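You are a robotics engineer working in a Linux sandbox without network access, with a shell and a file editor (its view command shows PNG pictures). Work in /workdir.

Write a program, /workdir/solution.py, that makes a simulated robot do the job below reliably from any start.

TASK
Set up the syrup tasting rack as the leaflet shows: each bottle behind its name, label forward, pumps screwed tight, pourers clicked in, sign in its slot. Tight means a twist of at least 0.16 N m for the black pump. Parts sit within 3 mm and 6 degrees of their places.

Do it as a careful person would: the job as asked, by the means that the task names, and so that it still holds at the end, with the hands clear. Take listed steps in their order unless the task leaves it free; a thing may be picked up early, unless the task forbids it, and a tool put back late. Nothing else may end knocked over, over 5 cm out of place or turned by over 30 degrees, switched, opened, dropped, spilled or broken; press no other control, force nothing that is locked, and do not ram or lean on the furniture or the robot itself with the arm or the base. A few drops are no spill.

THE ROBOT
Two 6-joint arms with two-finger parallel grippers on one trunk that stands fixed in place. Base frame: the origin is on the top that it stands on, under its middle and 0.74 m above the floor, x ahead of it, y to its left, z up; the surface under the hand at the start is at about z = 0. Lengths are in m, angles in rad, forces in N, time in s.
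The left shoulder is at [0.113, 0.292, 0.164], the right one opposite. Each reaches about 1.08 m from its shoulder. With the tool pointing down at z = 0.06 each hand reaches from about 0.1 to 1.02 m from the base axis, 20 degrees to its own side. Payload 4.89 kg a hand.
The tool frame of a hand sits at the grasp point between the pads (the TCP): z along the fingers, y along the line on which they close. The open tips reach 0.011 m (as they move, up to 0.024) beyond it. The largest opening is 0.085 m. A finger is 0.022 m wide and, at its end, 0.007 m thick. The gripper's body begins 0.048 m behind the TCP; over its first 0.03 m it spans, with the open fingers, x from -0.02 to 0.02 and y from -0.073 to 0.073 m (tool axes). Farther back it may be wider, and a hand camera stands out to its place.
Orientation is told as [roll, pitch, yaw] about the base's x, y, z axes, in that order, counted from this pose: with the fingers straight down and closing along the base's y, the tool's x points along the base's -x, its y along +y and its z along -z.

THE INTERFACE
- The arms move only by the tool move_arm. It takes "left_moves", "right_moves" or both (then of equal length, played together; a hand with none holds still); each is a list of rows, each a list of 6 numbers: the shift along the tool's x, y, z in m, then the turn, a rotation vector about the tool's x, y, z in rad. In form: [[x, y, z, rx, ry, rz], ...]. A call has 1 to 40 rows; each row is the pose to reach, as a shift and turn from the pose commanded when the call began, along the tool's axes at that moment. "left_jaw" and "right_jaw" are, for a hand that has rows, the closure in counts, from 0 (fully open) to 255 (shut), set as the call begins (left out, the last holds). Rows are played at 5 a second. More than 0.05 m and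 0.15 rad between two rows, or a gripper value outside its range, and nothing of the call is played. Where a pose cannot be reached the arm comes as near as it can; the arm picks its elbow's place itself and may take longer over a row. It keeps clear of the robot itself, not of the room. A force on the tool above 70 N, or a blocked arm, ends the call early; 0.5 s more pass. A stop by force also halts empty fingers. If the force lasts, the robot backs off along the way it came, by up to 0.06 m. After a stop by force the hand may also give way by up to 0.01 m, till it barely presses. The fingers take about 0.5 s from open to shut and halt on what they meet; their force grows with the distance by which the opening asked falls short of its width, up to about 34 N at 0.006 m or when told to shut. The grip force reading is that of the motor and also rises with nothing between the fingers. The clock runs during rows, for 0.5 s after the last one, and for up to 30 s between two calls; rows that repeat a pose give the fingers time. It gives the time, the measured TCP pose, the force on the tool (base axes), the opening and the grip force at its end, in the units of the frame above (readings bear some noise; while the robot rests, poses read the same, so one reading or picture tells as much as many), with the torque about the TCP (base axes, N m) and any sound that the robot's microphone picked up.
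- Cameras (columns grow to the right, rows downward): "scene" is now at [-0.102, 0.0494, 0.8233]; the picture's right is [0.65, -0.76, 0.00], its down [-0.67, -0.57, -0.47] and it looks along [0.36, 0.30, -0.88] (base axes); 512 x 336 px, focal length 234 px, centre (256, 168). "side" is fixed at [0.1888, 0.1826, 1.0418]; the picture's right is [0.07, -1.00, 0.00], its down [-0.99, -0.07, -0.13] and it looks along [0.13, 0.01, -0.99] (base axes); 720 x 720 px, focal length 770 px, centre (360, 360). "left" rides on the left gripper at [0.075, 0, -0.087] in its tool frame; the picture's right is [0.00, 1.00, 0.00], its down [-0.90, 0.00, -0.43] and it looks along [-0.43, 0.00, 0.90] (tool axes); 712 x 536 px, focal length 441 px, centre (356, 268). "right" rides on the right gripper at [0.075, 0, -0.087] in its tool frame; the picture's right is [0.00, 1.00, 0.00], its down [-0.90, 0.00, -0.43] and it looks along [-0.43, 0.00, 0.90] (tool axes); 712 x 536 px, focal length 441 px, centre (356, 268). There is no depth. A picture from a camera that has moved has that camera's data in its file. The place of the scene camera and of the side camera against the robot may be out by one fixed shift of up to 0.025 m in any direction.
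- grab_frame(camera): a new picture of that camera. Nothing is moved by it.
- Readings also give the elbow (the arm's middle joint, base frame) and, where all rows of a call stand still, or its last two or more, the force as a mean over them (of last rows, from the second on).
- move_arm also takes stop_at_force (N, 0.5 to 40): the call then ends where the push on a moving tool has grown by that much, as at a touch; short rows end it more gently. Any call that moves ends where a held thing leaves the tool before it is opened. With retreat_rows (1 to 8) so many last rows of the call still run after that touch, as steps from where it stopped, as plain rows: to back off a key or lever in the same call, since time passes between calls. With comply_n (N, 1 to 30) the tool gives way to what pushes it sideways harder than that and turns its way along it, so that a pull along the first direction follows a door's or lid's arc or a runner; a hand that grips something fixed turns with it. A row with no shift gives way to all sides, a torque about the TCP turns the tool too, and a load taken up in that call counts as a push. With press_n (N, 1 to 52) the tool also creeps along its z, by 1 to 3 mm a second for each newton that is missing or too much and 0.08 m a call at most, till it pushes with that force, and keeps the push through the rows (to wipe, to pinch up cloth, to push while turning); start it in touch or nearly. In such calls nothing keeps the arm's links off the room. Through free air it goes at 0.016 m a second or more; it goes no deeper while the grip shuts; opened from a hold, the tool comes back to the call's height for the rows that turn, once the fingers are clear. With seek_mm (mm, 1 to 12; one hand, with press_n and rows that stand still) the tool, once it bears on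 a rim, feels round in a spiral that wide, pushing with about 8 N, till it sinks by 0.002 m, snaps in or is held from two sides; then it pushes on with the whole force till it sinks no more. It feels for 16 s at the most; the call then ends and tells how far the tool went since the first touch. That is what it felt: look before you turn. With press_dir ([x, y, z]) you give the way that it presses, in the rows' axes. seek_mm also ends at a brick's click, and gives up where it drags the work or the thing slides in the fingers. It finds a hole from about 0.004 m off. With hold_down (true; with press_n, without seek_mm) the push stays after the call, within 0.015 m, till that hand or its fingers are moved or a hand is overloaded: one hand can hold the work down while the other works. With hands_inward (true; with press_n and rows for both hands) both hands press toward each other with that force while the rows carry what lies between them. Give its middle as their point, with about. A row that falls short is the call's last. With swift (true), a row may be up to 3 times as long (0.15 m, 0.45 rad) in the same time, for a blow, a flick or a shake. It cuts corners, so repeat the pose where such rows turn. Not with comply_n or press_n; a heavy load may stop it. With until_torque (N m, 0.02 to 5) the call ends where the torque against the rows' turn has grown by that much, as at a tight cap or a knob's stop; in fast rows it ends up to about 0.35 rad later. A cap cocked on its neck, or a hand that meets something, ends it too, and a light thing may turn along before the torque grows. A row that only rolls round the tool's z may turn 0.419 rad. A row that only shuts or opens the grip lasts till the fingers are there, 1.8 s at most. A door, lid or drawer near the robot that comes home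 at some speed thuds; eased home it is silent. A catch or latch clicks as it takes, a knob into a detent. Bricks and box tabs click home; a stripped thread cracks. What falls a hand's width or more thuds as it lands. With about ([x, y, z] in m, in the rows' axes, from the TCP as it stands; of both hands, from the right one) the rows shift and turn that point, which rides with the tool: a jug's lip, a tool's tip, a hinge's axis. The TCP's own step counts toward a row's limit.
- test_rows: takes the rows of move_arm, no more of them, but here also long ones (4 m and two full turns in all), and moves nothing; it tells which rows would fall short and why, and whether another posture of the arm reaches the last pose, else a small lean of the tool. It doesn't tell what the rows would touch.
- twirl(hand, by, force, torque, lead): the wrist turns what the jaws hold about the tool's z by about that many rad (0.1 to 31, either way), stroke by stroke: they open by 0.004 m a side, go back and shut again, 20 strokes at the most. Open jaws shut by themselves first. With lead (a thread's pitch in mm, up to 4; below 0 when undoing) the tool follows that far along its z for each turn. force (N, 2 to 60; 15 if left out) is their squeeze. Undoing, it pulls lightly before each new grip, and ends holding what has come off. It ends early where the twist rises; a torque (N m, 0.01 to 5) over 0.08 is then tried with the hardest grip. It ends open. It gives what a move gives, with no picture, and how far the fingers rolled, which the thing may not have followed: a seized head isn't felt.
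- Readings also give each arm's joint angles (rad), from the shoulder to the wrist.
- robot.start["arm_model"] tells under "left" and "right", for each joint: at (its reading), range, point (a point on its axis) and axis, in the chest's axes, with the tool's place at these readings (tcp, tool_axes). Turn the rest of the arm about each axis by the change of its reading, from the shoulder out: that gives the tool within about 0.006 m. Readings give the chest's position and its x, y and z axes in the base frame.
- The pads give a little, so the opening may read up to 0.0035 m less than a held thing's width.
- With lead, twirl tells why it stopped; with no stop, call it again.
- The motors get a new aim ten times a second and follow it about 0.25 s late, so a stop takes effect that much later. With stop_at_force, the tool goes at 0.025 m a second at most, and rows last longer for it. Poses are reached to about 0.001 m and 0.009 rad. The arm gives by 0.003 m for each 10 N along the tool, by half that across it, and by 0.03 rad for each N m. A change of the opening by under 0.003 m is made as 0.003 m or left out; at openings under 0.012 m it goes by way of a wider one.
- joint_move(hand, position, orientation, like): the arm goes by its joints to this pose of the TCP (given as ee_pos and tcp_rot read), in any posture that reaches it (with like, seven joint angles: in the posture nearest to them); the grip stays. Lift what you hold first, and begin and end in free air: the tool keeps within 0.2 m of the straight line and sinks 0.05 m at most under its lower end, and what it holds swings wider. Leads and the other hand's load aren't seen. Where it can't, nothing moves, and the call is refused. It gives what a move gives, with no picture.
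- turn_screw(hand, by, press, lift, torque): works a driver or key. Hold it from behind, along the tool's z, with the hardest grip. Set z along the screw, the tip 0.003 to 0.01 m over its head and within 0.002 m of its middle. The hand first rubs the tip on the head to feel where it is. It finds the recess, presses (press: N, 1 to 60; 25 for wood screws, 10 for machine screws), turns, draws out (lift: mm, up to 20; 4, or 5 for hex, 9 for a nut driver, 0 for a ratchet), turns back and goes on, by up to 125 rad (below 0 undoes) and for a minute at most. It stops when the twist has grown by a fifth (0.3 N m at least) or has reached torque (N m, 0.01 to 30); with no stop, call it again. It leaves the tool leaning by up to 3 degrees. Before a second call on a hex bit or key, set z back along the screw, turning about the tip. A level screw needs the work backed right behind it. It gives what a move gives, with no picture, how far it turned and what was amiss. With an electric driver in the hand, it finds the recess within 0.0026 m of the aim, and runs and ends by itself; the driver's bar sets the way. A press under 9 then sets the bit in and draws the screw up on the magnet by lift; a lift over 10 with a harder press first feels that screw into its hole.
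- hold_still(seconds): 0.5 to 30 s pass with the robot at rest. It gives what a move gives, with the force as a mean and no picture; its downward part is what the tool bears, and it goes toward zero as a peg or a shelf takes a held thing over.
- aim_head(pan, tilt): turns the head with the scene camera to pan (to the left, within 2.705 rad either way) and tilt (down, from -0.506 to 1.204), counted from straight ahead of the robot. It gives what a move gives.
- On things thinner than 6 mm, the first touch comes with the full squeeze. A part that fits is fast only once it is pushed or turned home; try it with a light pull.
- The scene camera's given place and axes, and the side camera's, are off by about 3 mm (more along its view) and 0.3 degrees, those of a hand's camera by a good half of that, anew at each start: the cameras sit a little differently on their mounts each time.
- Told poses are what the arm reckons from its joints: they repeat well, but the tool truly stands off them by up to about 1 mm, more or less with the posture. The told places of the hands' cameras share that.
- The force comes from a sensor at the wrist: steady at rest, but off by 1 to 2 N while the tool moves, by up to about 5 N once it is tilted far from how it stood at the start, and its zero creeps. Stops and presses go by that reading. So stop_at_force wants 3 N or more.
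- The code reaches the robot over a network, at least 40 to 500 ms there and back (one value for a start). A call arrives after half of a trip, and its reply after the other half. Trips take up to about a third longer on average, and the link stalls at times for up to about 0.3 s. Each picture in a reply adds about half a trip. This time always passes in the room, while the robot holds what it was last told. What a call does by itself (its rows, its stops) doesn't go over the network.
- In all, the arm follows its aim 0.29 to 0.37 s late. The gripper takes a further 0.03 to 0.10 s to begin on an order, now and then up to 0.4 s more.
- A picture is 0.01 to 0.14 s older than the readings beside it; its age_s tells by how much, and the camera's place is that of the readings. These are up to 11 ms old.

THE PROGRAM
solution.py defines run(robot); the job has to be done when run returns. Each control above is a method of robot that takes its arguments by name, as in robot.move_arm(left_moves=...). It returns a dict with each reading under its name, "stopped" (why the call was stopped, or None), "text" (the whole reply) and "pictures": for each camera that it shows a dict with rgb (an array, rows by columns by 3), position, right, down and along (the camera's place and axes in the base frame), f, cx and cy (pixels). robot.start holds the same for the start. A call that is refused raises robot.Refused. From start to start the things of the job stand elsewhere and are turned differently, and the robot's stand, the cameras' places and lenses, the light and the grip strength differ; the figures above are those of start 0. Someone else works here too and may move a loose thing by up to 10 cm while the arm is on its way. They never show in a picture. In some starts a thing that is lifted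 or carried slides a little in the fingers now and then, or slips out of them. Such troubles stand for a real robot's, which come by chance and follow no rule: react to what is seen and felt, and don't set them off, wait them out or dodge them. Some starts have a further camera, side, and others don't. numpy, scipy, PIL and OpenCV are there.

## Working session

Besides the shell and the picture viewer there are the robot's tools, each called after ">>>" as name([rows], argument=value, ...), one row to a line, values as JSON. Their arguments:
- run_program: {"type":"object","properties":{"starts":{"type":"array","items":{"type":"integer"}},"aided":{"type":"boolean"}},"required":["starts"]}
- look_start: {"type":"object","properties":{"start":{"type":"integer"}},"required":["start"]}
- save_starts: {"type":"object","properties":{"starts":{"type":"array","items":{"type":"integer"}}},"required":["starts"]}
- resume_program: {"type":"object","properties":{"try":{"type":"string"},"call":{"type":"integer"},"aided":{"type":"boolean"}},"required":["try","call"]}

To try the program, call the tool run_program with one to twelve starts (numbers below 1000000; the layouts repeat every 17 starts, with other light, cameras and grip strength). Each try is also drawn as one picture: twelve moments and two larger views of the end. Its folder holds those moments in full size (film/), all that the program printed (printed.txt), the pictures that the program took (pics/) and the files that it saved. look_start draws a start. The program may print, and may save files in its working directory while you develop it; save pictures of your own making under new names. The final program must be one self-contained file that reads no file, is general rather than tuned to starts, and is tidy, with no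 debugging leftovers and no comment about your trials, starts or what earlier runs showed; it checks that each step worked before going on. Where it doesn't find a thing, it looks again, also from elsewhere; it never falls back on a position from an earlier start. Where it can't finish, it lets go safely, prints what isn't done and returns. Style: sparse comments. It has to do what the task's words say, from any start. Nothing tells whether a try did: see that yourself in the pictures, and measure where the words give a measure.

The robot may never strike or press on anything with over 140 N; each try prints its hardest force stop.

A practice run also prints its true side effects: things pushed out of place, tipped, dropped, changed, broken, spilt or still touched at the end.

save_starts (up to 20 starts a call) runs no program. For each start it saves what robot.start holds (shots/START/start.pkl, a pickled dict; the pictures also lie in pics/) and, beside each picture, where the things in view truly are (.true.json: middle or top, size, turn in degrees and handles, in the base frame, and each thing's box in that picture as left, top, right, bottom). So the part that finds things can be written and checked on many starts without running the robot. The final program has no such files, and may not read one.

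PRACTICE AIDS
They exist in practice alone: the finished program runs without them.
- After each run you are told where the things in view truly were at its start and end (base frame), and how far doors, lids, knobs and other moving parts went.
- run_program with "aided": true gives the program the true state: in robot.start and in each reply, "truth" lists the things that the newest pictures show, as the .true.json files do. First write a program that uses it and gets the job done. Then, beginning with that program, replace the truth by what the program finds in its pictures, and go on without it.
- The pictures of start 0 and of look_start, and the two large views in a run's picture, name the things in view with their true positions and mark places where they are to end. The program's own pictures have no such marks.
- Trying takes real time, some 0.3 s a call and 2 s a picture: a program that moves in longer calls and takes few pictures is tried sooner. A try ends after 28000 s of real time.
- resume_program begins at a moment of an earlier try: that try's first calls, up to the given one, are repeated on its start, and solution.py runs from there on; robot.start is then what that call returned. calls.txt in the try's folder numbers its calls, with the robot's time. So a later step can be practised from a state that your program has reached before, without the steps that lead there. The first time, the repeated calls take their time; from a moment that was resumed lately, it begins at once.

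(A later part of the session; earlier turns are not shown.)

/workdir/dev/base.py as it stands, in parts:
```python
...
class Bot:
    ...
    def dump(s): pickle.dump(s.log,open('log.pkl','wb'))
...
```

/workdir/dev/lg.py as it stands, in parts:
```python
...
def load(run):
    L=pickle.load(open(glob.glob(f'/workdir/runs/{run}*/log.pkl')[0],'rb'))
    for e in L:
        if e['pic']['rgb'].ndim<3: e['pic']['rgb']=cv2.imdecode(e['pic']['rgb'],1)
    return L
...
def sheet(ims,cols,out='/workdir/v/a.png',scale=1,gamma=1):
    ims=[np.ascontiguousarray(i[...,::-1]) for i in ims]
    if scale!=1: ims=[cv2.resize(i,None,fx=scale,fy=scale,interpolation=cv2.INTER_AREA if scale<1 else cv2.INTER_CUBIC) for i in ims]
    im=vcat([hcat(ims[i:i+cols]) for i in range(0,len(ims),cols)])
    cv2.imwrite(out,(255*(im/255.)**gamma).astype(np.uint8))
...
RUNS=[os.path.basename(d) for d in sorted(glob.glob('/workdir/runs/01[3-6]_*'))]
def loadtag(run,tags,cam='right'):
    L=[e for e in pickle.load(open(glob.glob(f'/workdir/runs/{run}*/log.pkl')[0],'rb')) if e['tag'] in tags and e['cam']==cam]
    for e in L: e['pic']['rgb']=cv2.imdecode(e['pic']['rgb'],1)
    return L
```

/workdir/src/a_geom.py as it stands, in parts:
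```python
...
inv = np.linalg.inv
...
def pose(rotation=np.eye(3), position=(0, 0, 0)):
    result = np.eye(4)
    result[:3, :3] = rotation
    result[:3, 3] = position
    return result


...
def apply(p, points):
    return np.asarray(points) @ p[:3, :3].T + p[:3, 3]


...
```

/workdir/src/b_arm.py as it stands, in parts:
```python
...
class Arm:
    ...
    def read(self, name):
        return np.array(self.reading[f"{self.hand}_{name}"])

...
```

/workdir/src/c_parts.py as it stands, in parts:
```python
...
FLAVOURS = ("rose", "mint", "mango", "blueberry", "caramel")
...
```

View /workdir/v/a.png

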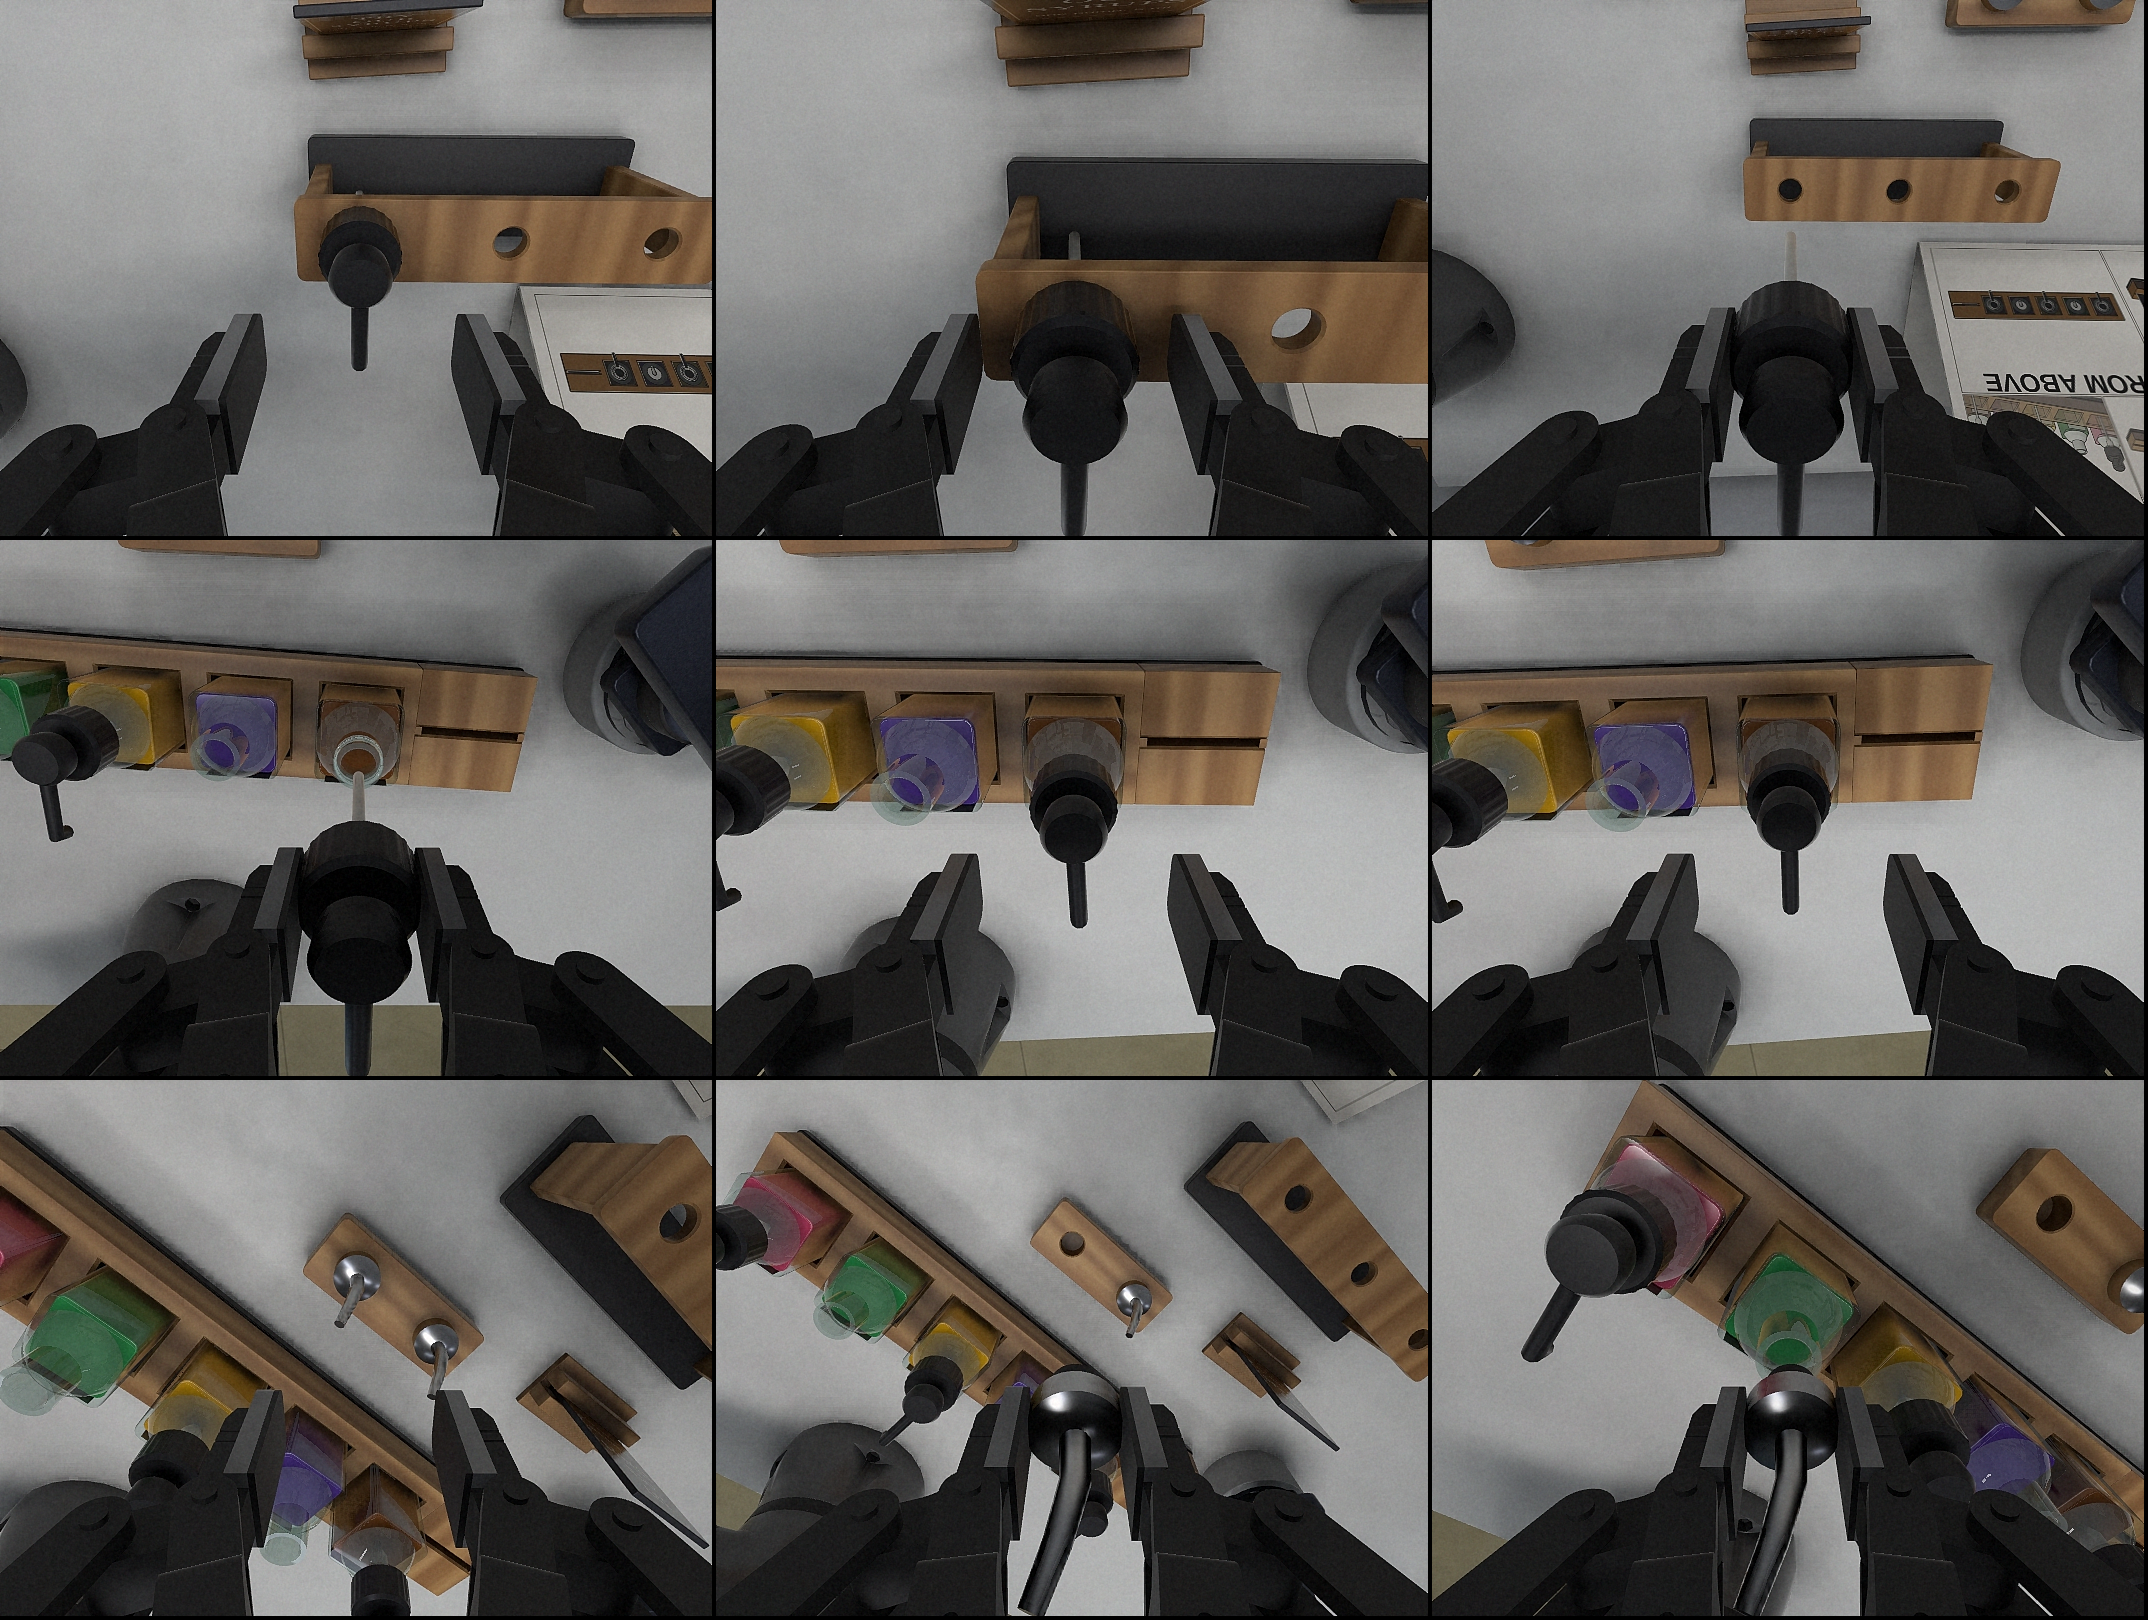

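View /workdir/v/b.png

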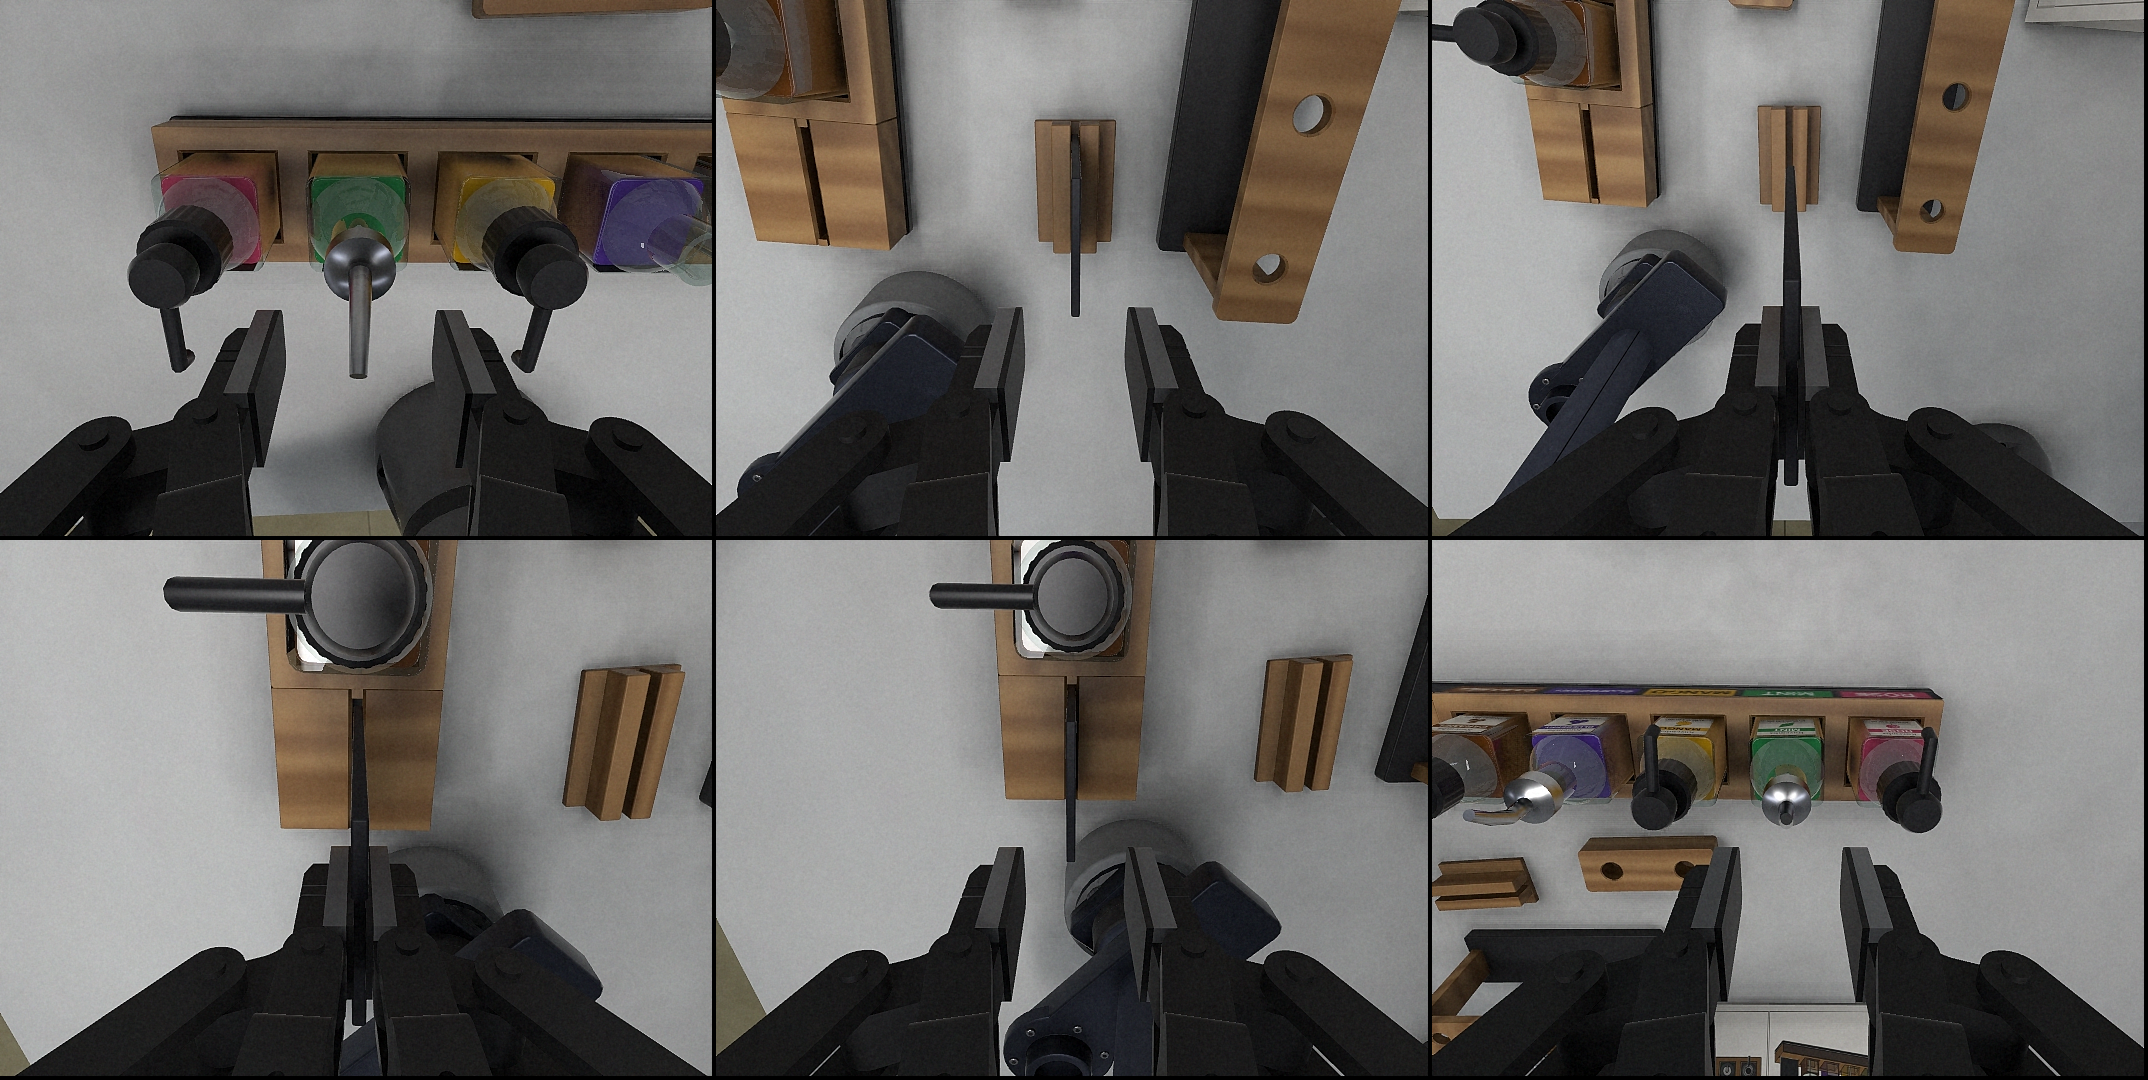

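```bash
cd /workdir && cat > /tmp/a.py <<'E'
exec(open('/workdir/dev/lg.py').read())
ims=[]
for r in ('014_start34','014_start41','015_start60','016_start105'):
    L=loadtag(r,['lifted','over'])
    for f in FLAVOURS:
        e=[e for e in L if e['part']==f][-1]
        ims.append(e['pic']['rgb'][150:420,256:456])
sheet(ims,10,scale=1.0*1.05)
E
python /tmp/a.py
```

```text
Traceback (most recent call last):
  File "/tmp/a.py", line 6, in <module>
    e=[e for e in L if e['part']==f][-1]
      ~~~~~~~~~~~~~~~~~~~~~~~~~~~~~~^^^^
IndexError: list index out of range
```

View /workdir/v/a.png

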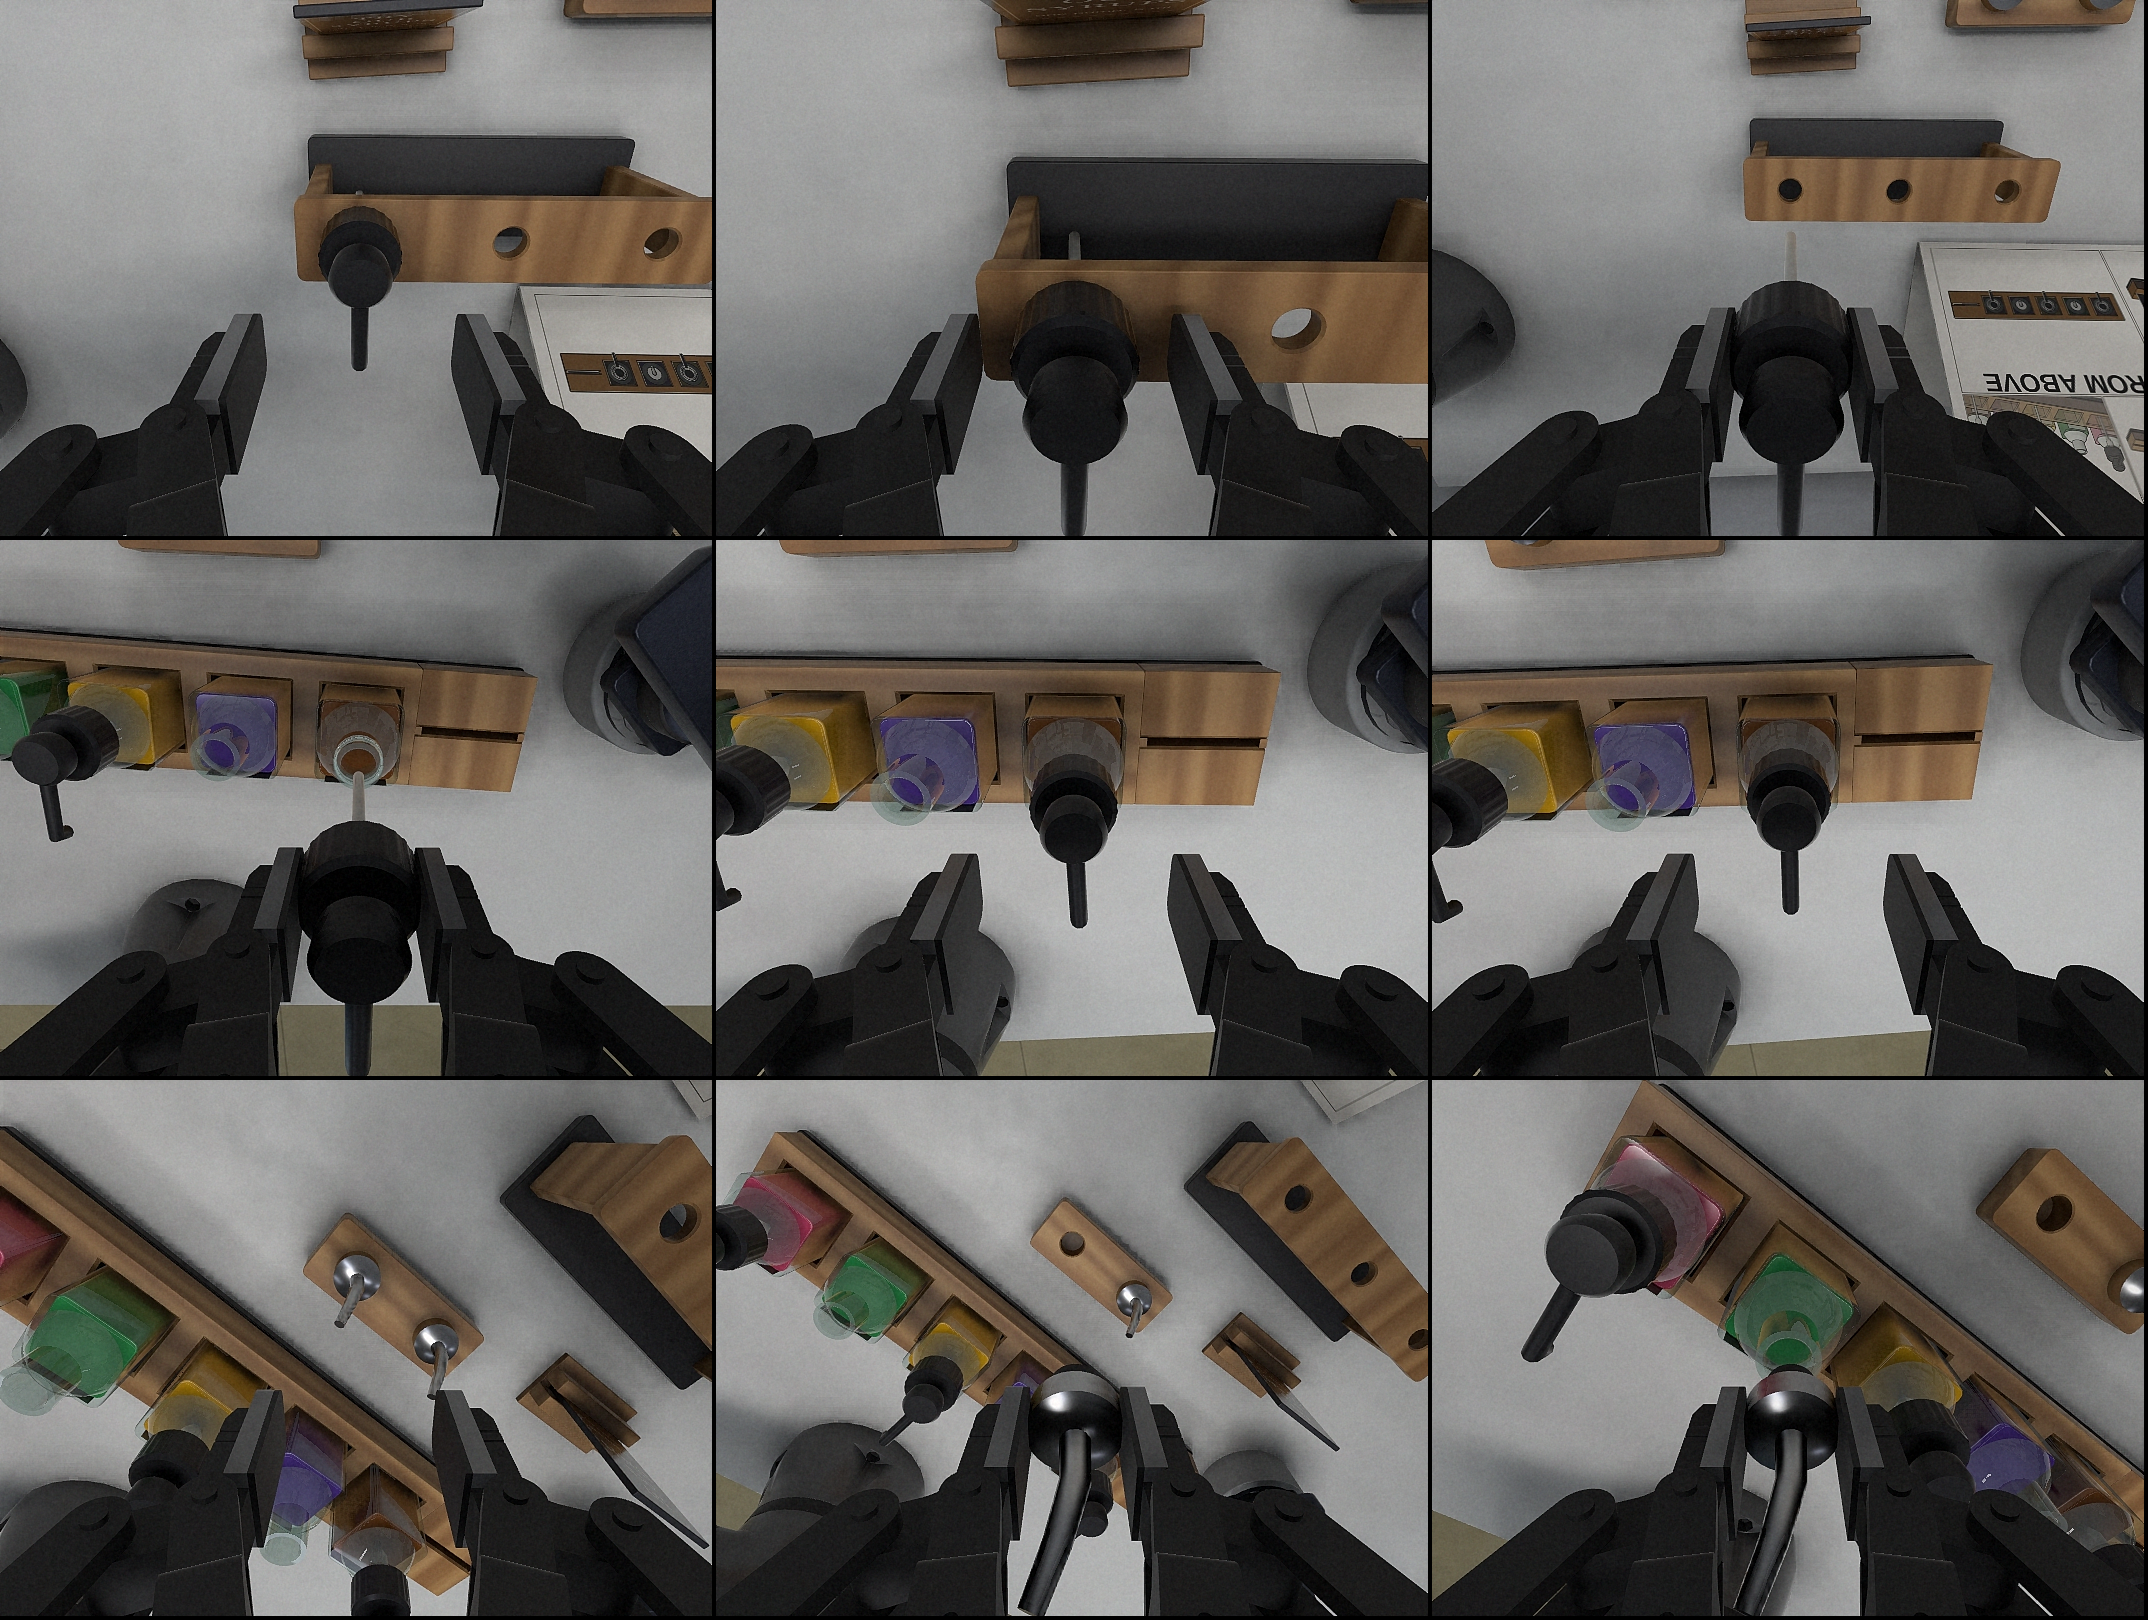

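```bash
cd /workdir && cat > /tmp/a.py <<'E'
exec(open('/workdir/dev/lg.py').read())
import collections
for r in RUNS:
    L=pickle.load(open(f'/workdir/runs/{r}/log.pkl','rb'))
    print(r,len(L),dict(collections.Counter((e['cam'][0]+':'+e['tag']) for e in L)) if r in('013_start12','014_start34','016_start101') else '', L[8].get('part'))
ims=[]
for r in ('015_start64','016_start103','015_start60','016_start105'):
    L=loadtag(r,['lifted','over'])
    for f in FLAVOURS:
        e=[e for e in L if e['part']==f][-1]
        ims.append(e['pic']['rgb'][160:360,256:456])
sheet(ims,5,scale=1.5)
E
python /tmp/a.py
```

```text
013_start12 75 {'l:survey': 2, 'r:survey': 4, 'r:hover': 9, 'r:around': 9, 'r:gripped': 9, 'r:lifted': 9, 'r:over': 9, 'r:placed': 9, 'l:hover': 2, 'l:around': 2, 'l:gripped': 2, 'l:lifted': 2, 'l:over': 2, 'l:placed': 2, 'r:in': 3} rose
014_start34 74 {'l:survey': 2, 'r:survey': 4, 'r:hover': 9, 'r:around': 9, 'r:gripped': 9, 'r:lifted': 9, 'r:over': 9, 'r:placed': 8, 'l:hover': 2, 'l:around': 2, 'l:gripped': 2, 'l:lifted': 2, 'l:over': 2, 'l:placed': 2, 'r:in': 3} rose
014_start38 34  rose
014_start40 75  rose
014_start41 83  rose
014_start43 79  rose
014_start47 75  rose
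015_start55 10  mango
015_start60 87  mint
015_start62 94  mango
015_start64 90  mint
016_start101 53 {'r:survey': 5, 'r:hover': 11, 'r:around': 12, 'r:gripped': 12, 'r:over': 11, 'r:hover leant': 1, 'r:relayed': 1} mint
016_start102 57  mango
016_start103 49  mint
016_start104 49  caramel
016_start105 49  mint
016_start106 49  mango
016_start107 49  mango
016_start108 57  mint
016_start109 49  mango
016_start110 57  mint
016_start55 49  mango
016_start64 53  mint
```

View /workdir/v/a.png

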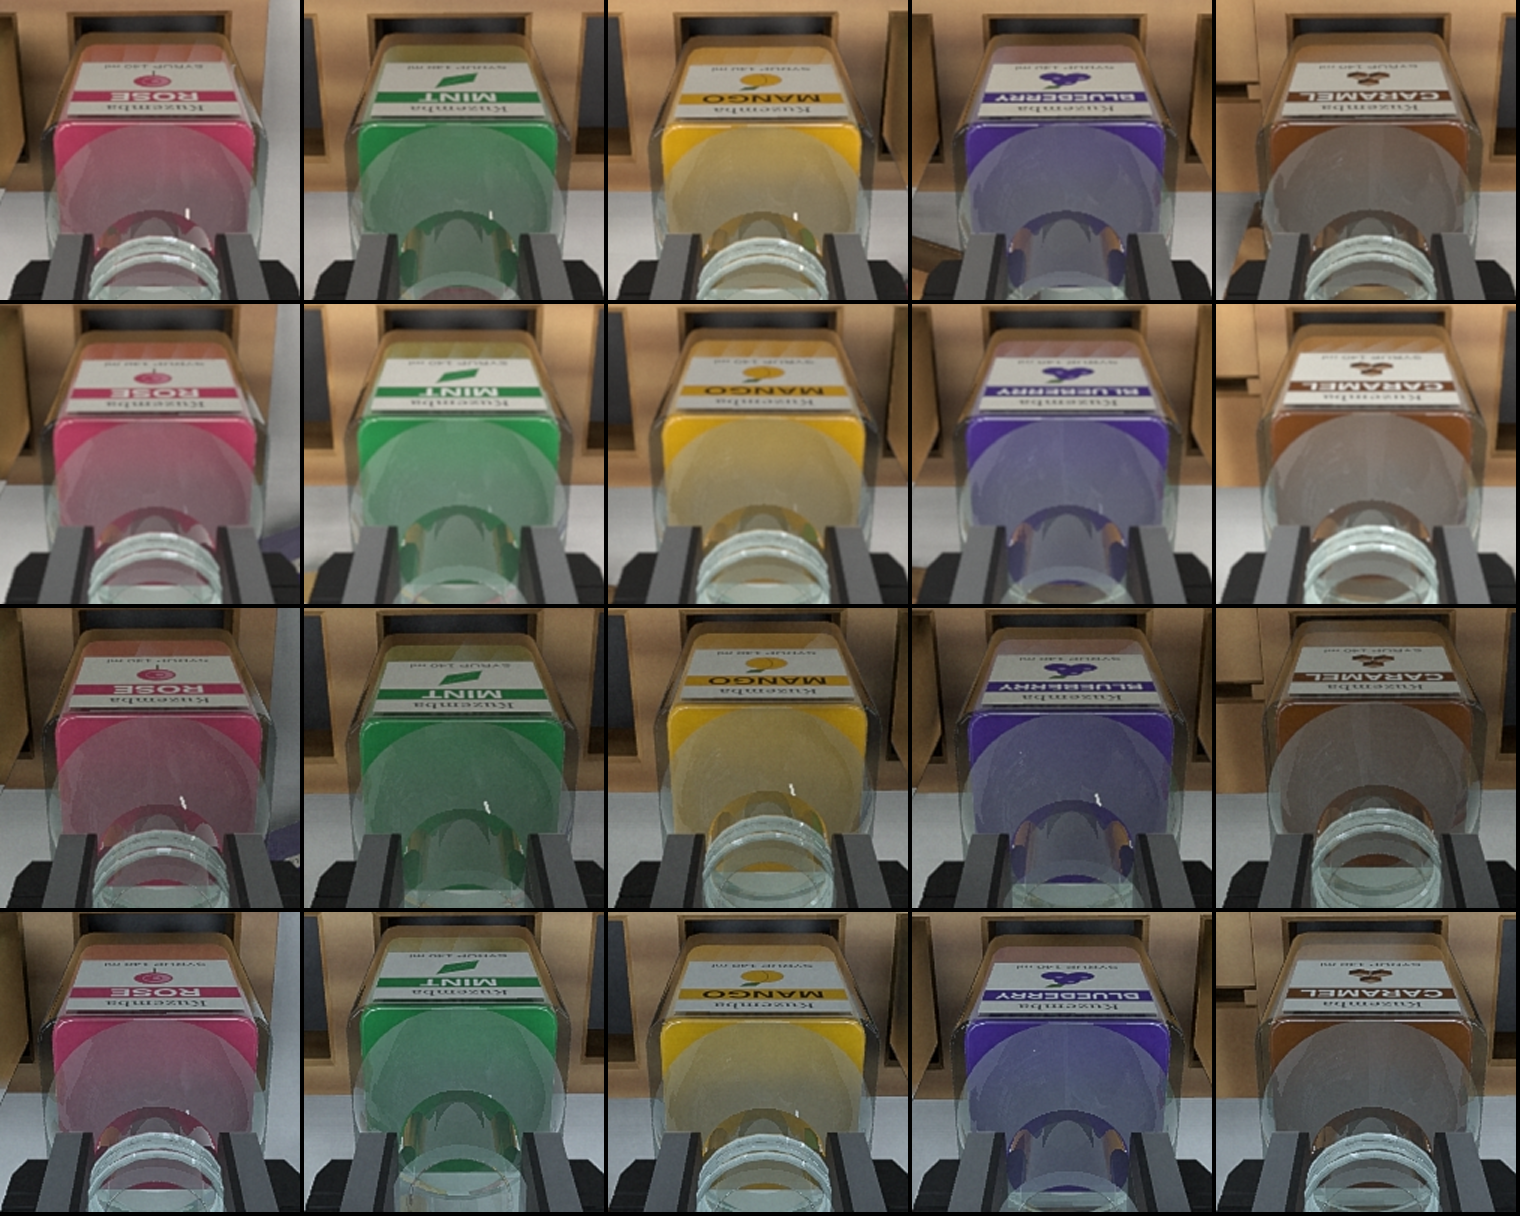

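```bash
cd /workdir && cat > dev/cache.py <<'E'
exec(open('/workdir/dev/lg.py').read())
import collections
os.makedirs('/workdir/cache',exist_ok=True)
by=collections.defaultdict(list)
for r in RUNS:
    for e in pickle.load(open(f'/workdir/runs/{r}/log.pkl','rb')):
        if e['cam']!='right': continue
        by[round(e['opening']*1000/3)*3].append(e['pic']['rgb']) if len(by[round(e['opening']*1000/3)*3])<40 else None
print({k:len(v) for k,v in sorted(by.items())})
pickle.dump(dict(by),open('/tmp/by.pkl','wb'))
E
python dev/cache.py; cat > /tmp/a.py <<'E'
exec(open('/workdir/dev/lg.py').read())
by=pickle.load(open('/tmp/by.pkl','rb'))
e=loadtag('016_start101',['survey'])[0];p=e['pic']
C=inv(e['tool'])@pose(np.c_[p['right'],p['down'],p['along']],p['position']);print(C.round(4))
def hull(o):
    h=o/2;tip=0.0235-0.0125*(o/0.085)**2
    pad=[(x,y,z) for x in(-.012,.012) for y in(h-.001,h+.009) for z in(tip+.001,tip-.04)]
    link=[(x,y,z) for x in(-.009,.009) for y,z in((h+.017,tip-.008),(h+.021,tip-.03),(h,tip-.03))]
    arm=[(x,y,z) for x in(-.02,.02) for y,z in((h-.001,tip-.04),(h+.021,tip-.03),(h*0.7+.047,tip*0.5-.04),(0.075,-.052),(h*.6+.003,-.052))]
    return pad,link,arm
ims=[]
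for k in (3,24,33,45,51,84):
    m=np.percentile([cv2.imdecode(a,1) for a in by[k]],75,axis=0).astype(np.uint8).copy()
    for s in(-1,1):
        for H in hull(k/1000):
            X=apply(inv(C),np.array(H)*(1,s,1));uv=X[:,:2]/X[:,2:]*441+(355.5,267.5)
            cv2.polylines(m,[cv2.convexHull(uv.astype(np.int32))],True,(255,0,0),1)
    ims.append(m[280:])
sheet(ims,2,gamma=.7)
E
python /tmp/a.py
```

```text
{3: 40, 24: 40, 27: 40, 30: 40, 33: 40, 45: 40, 48: 25, 51: 40, 54: 40, 57: 31, 84: 40}
[[-1.400e-03 -9.029e-01 -4.297e-01  7.520e-02]
 [ 1.000e+00 -1.500e-03  1.000e-04 -2.000e-04]
 [-8.000e-04 -4.296e-01  9.029e-01 -8.720e-02]
 [ 0.000e+00  0.000e+00  0.000e+00  1.000e+00]]
```

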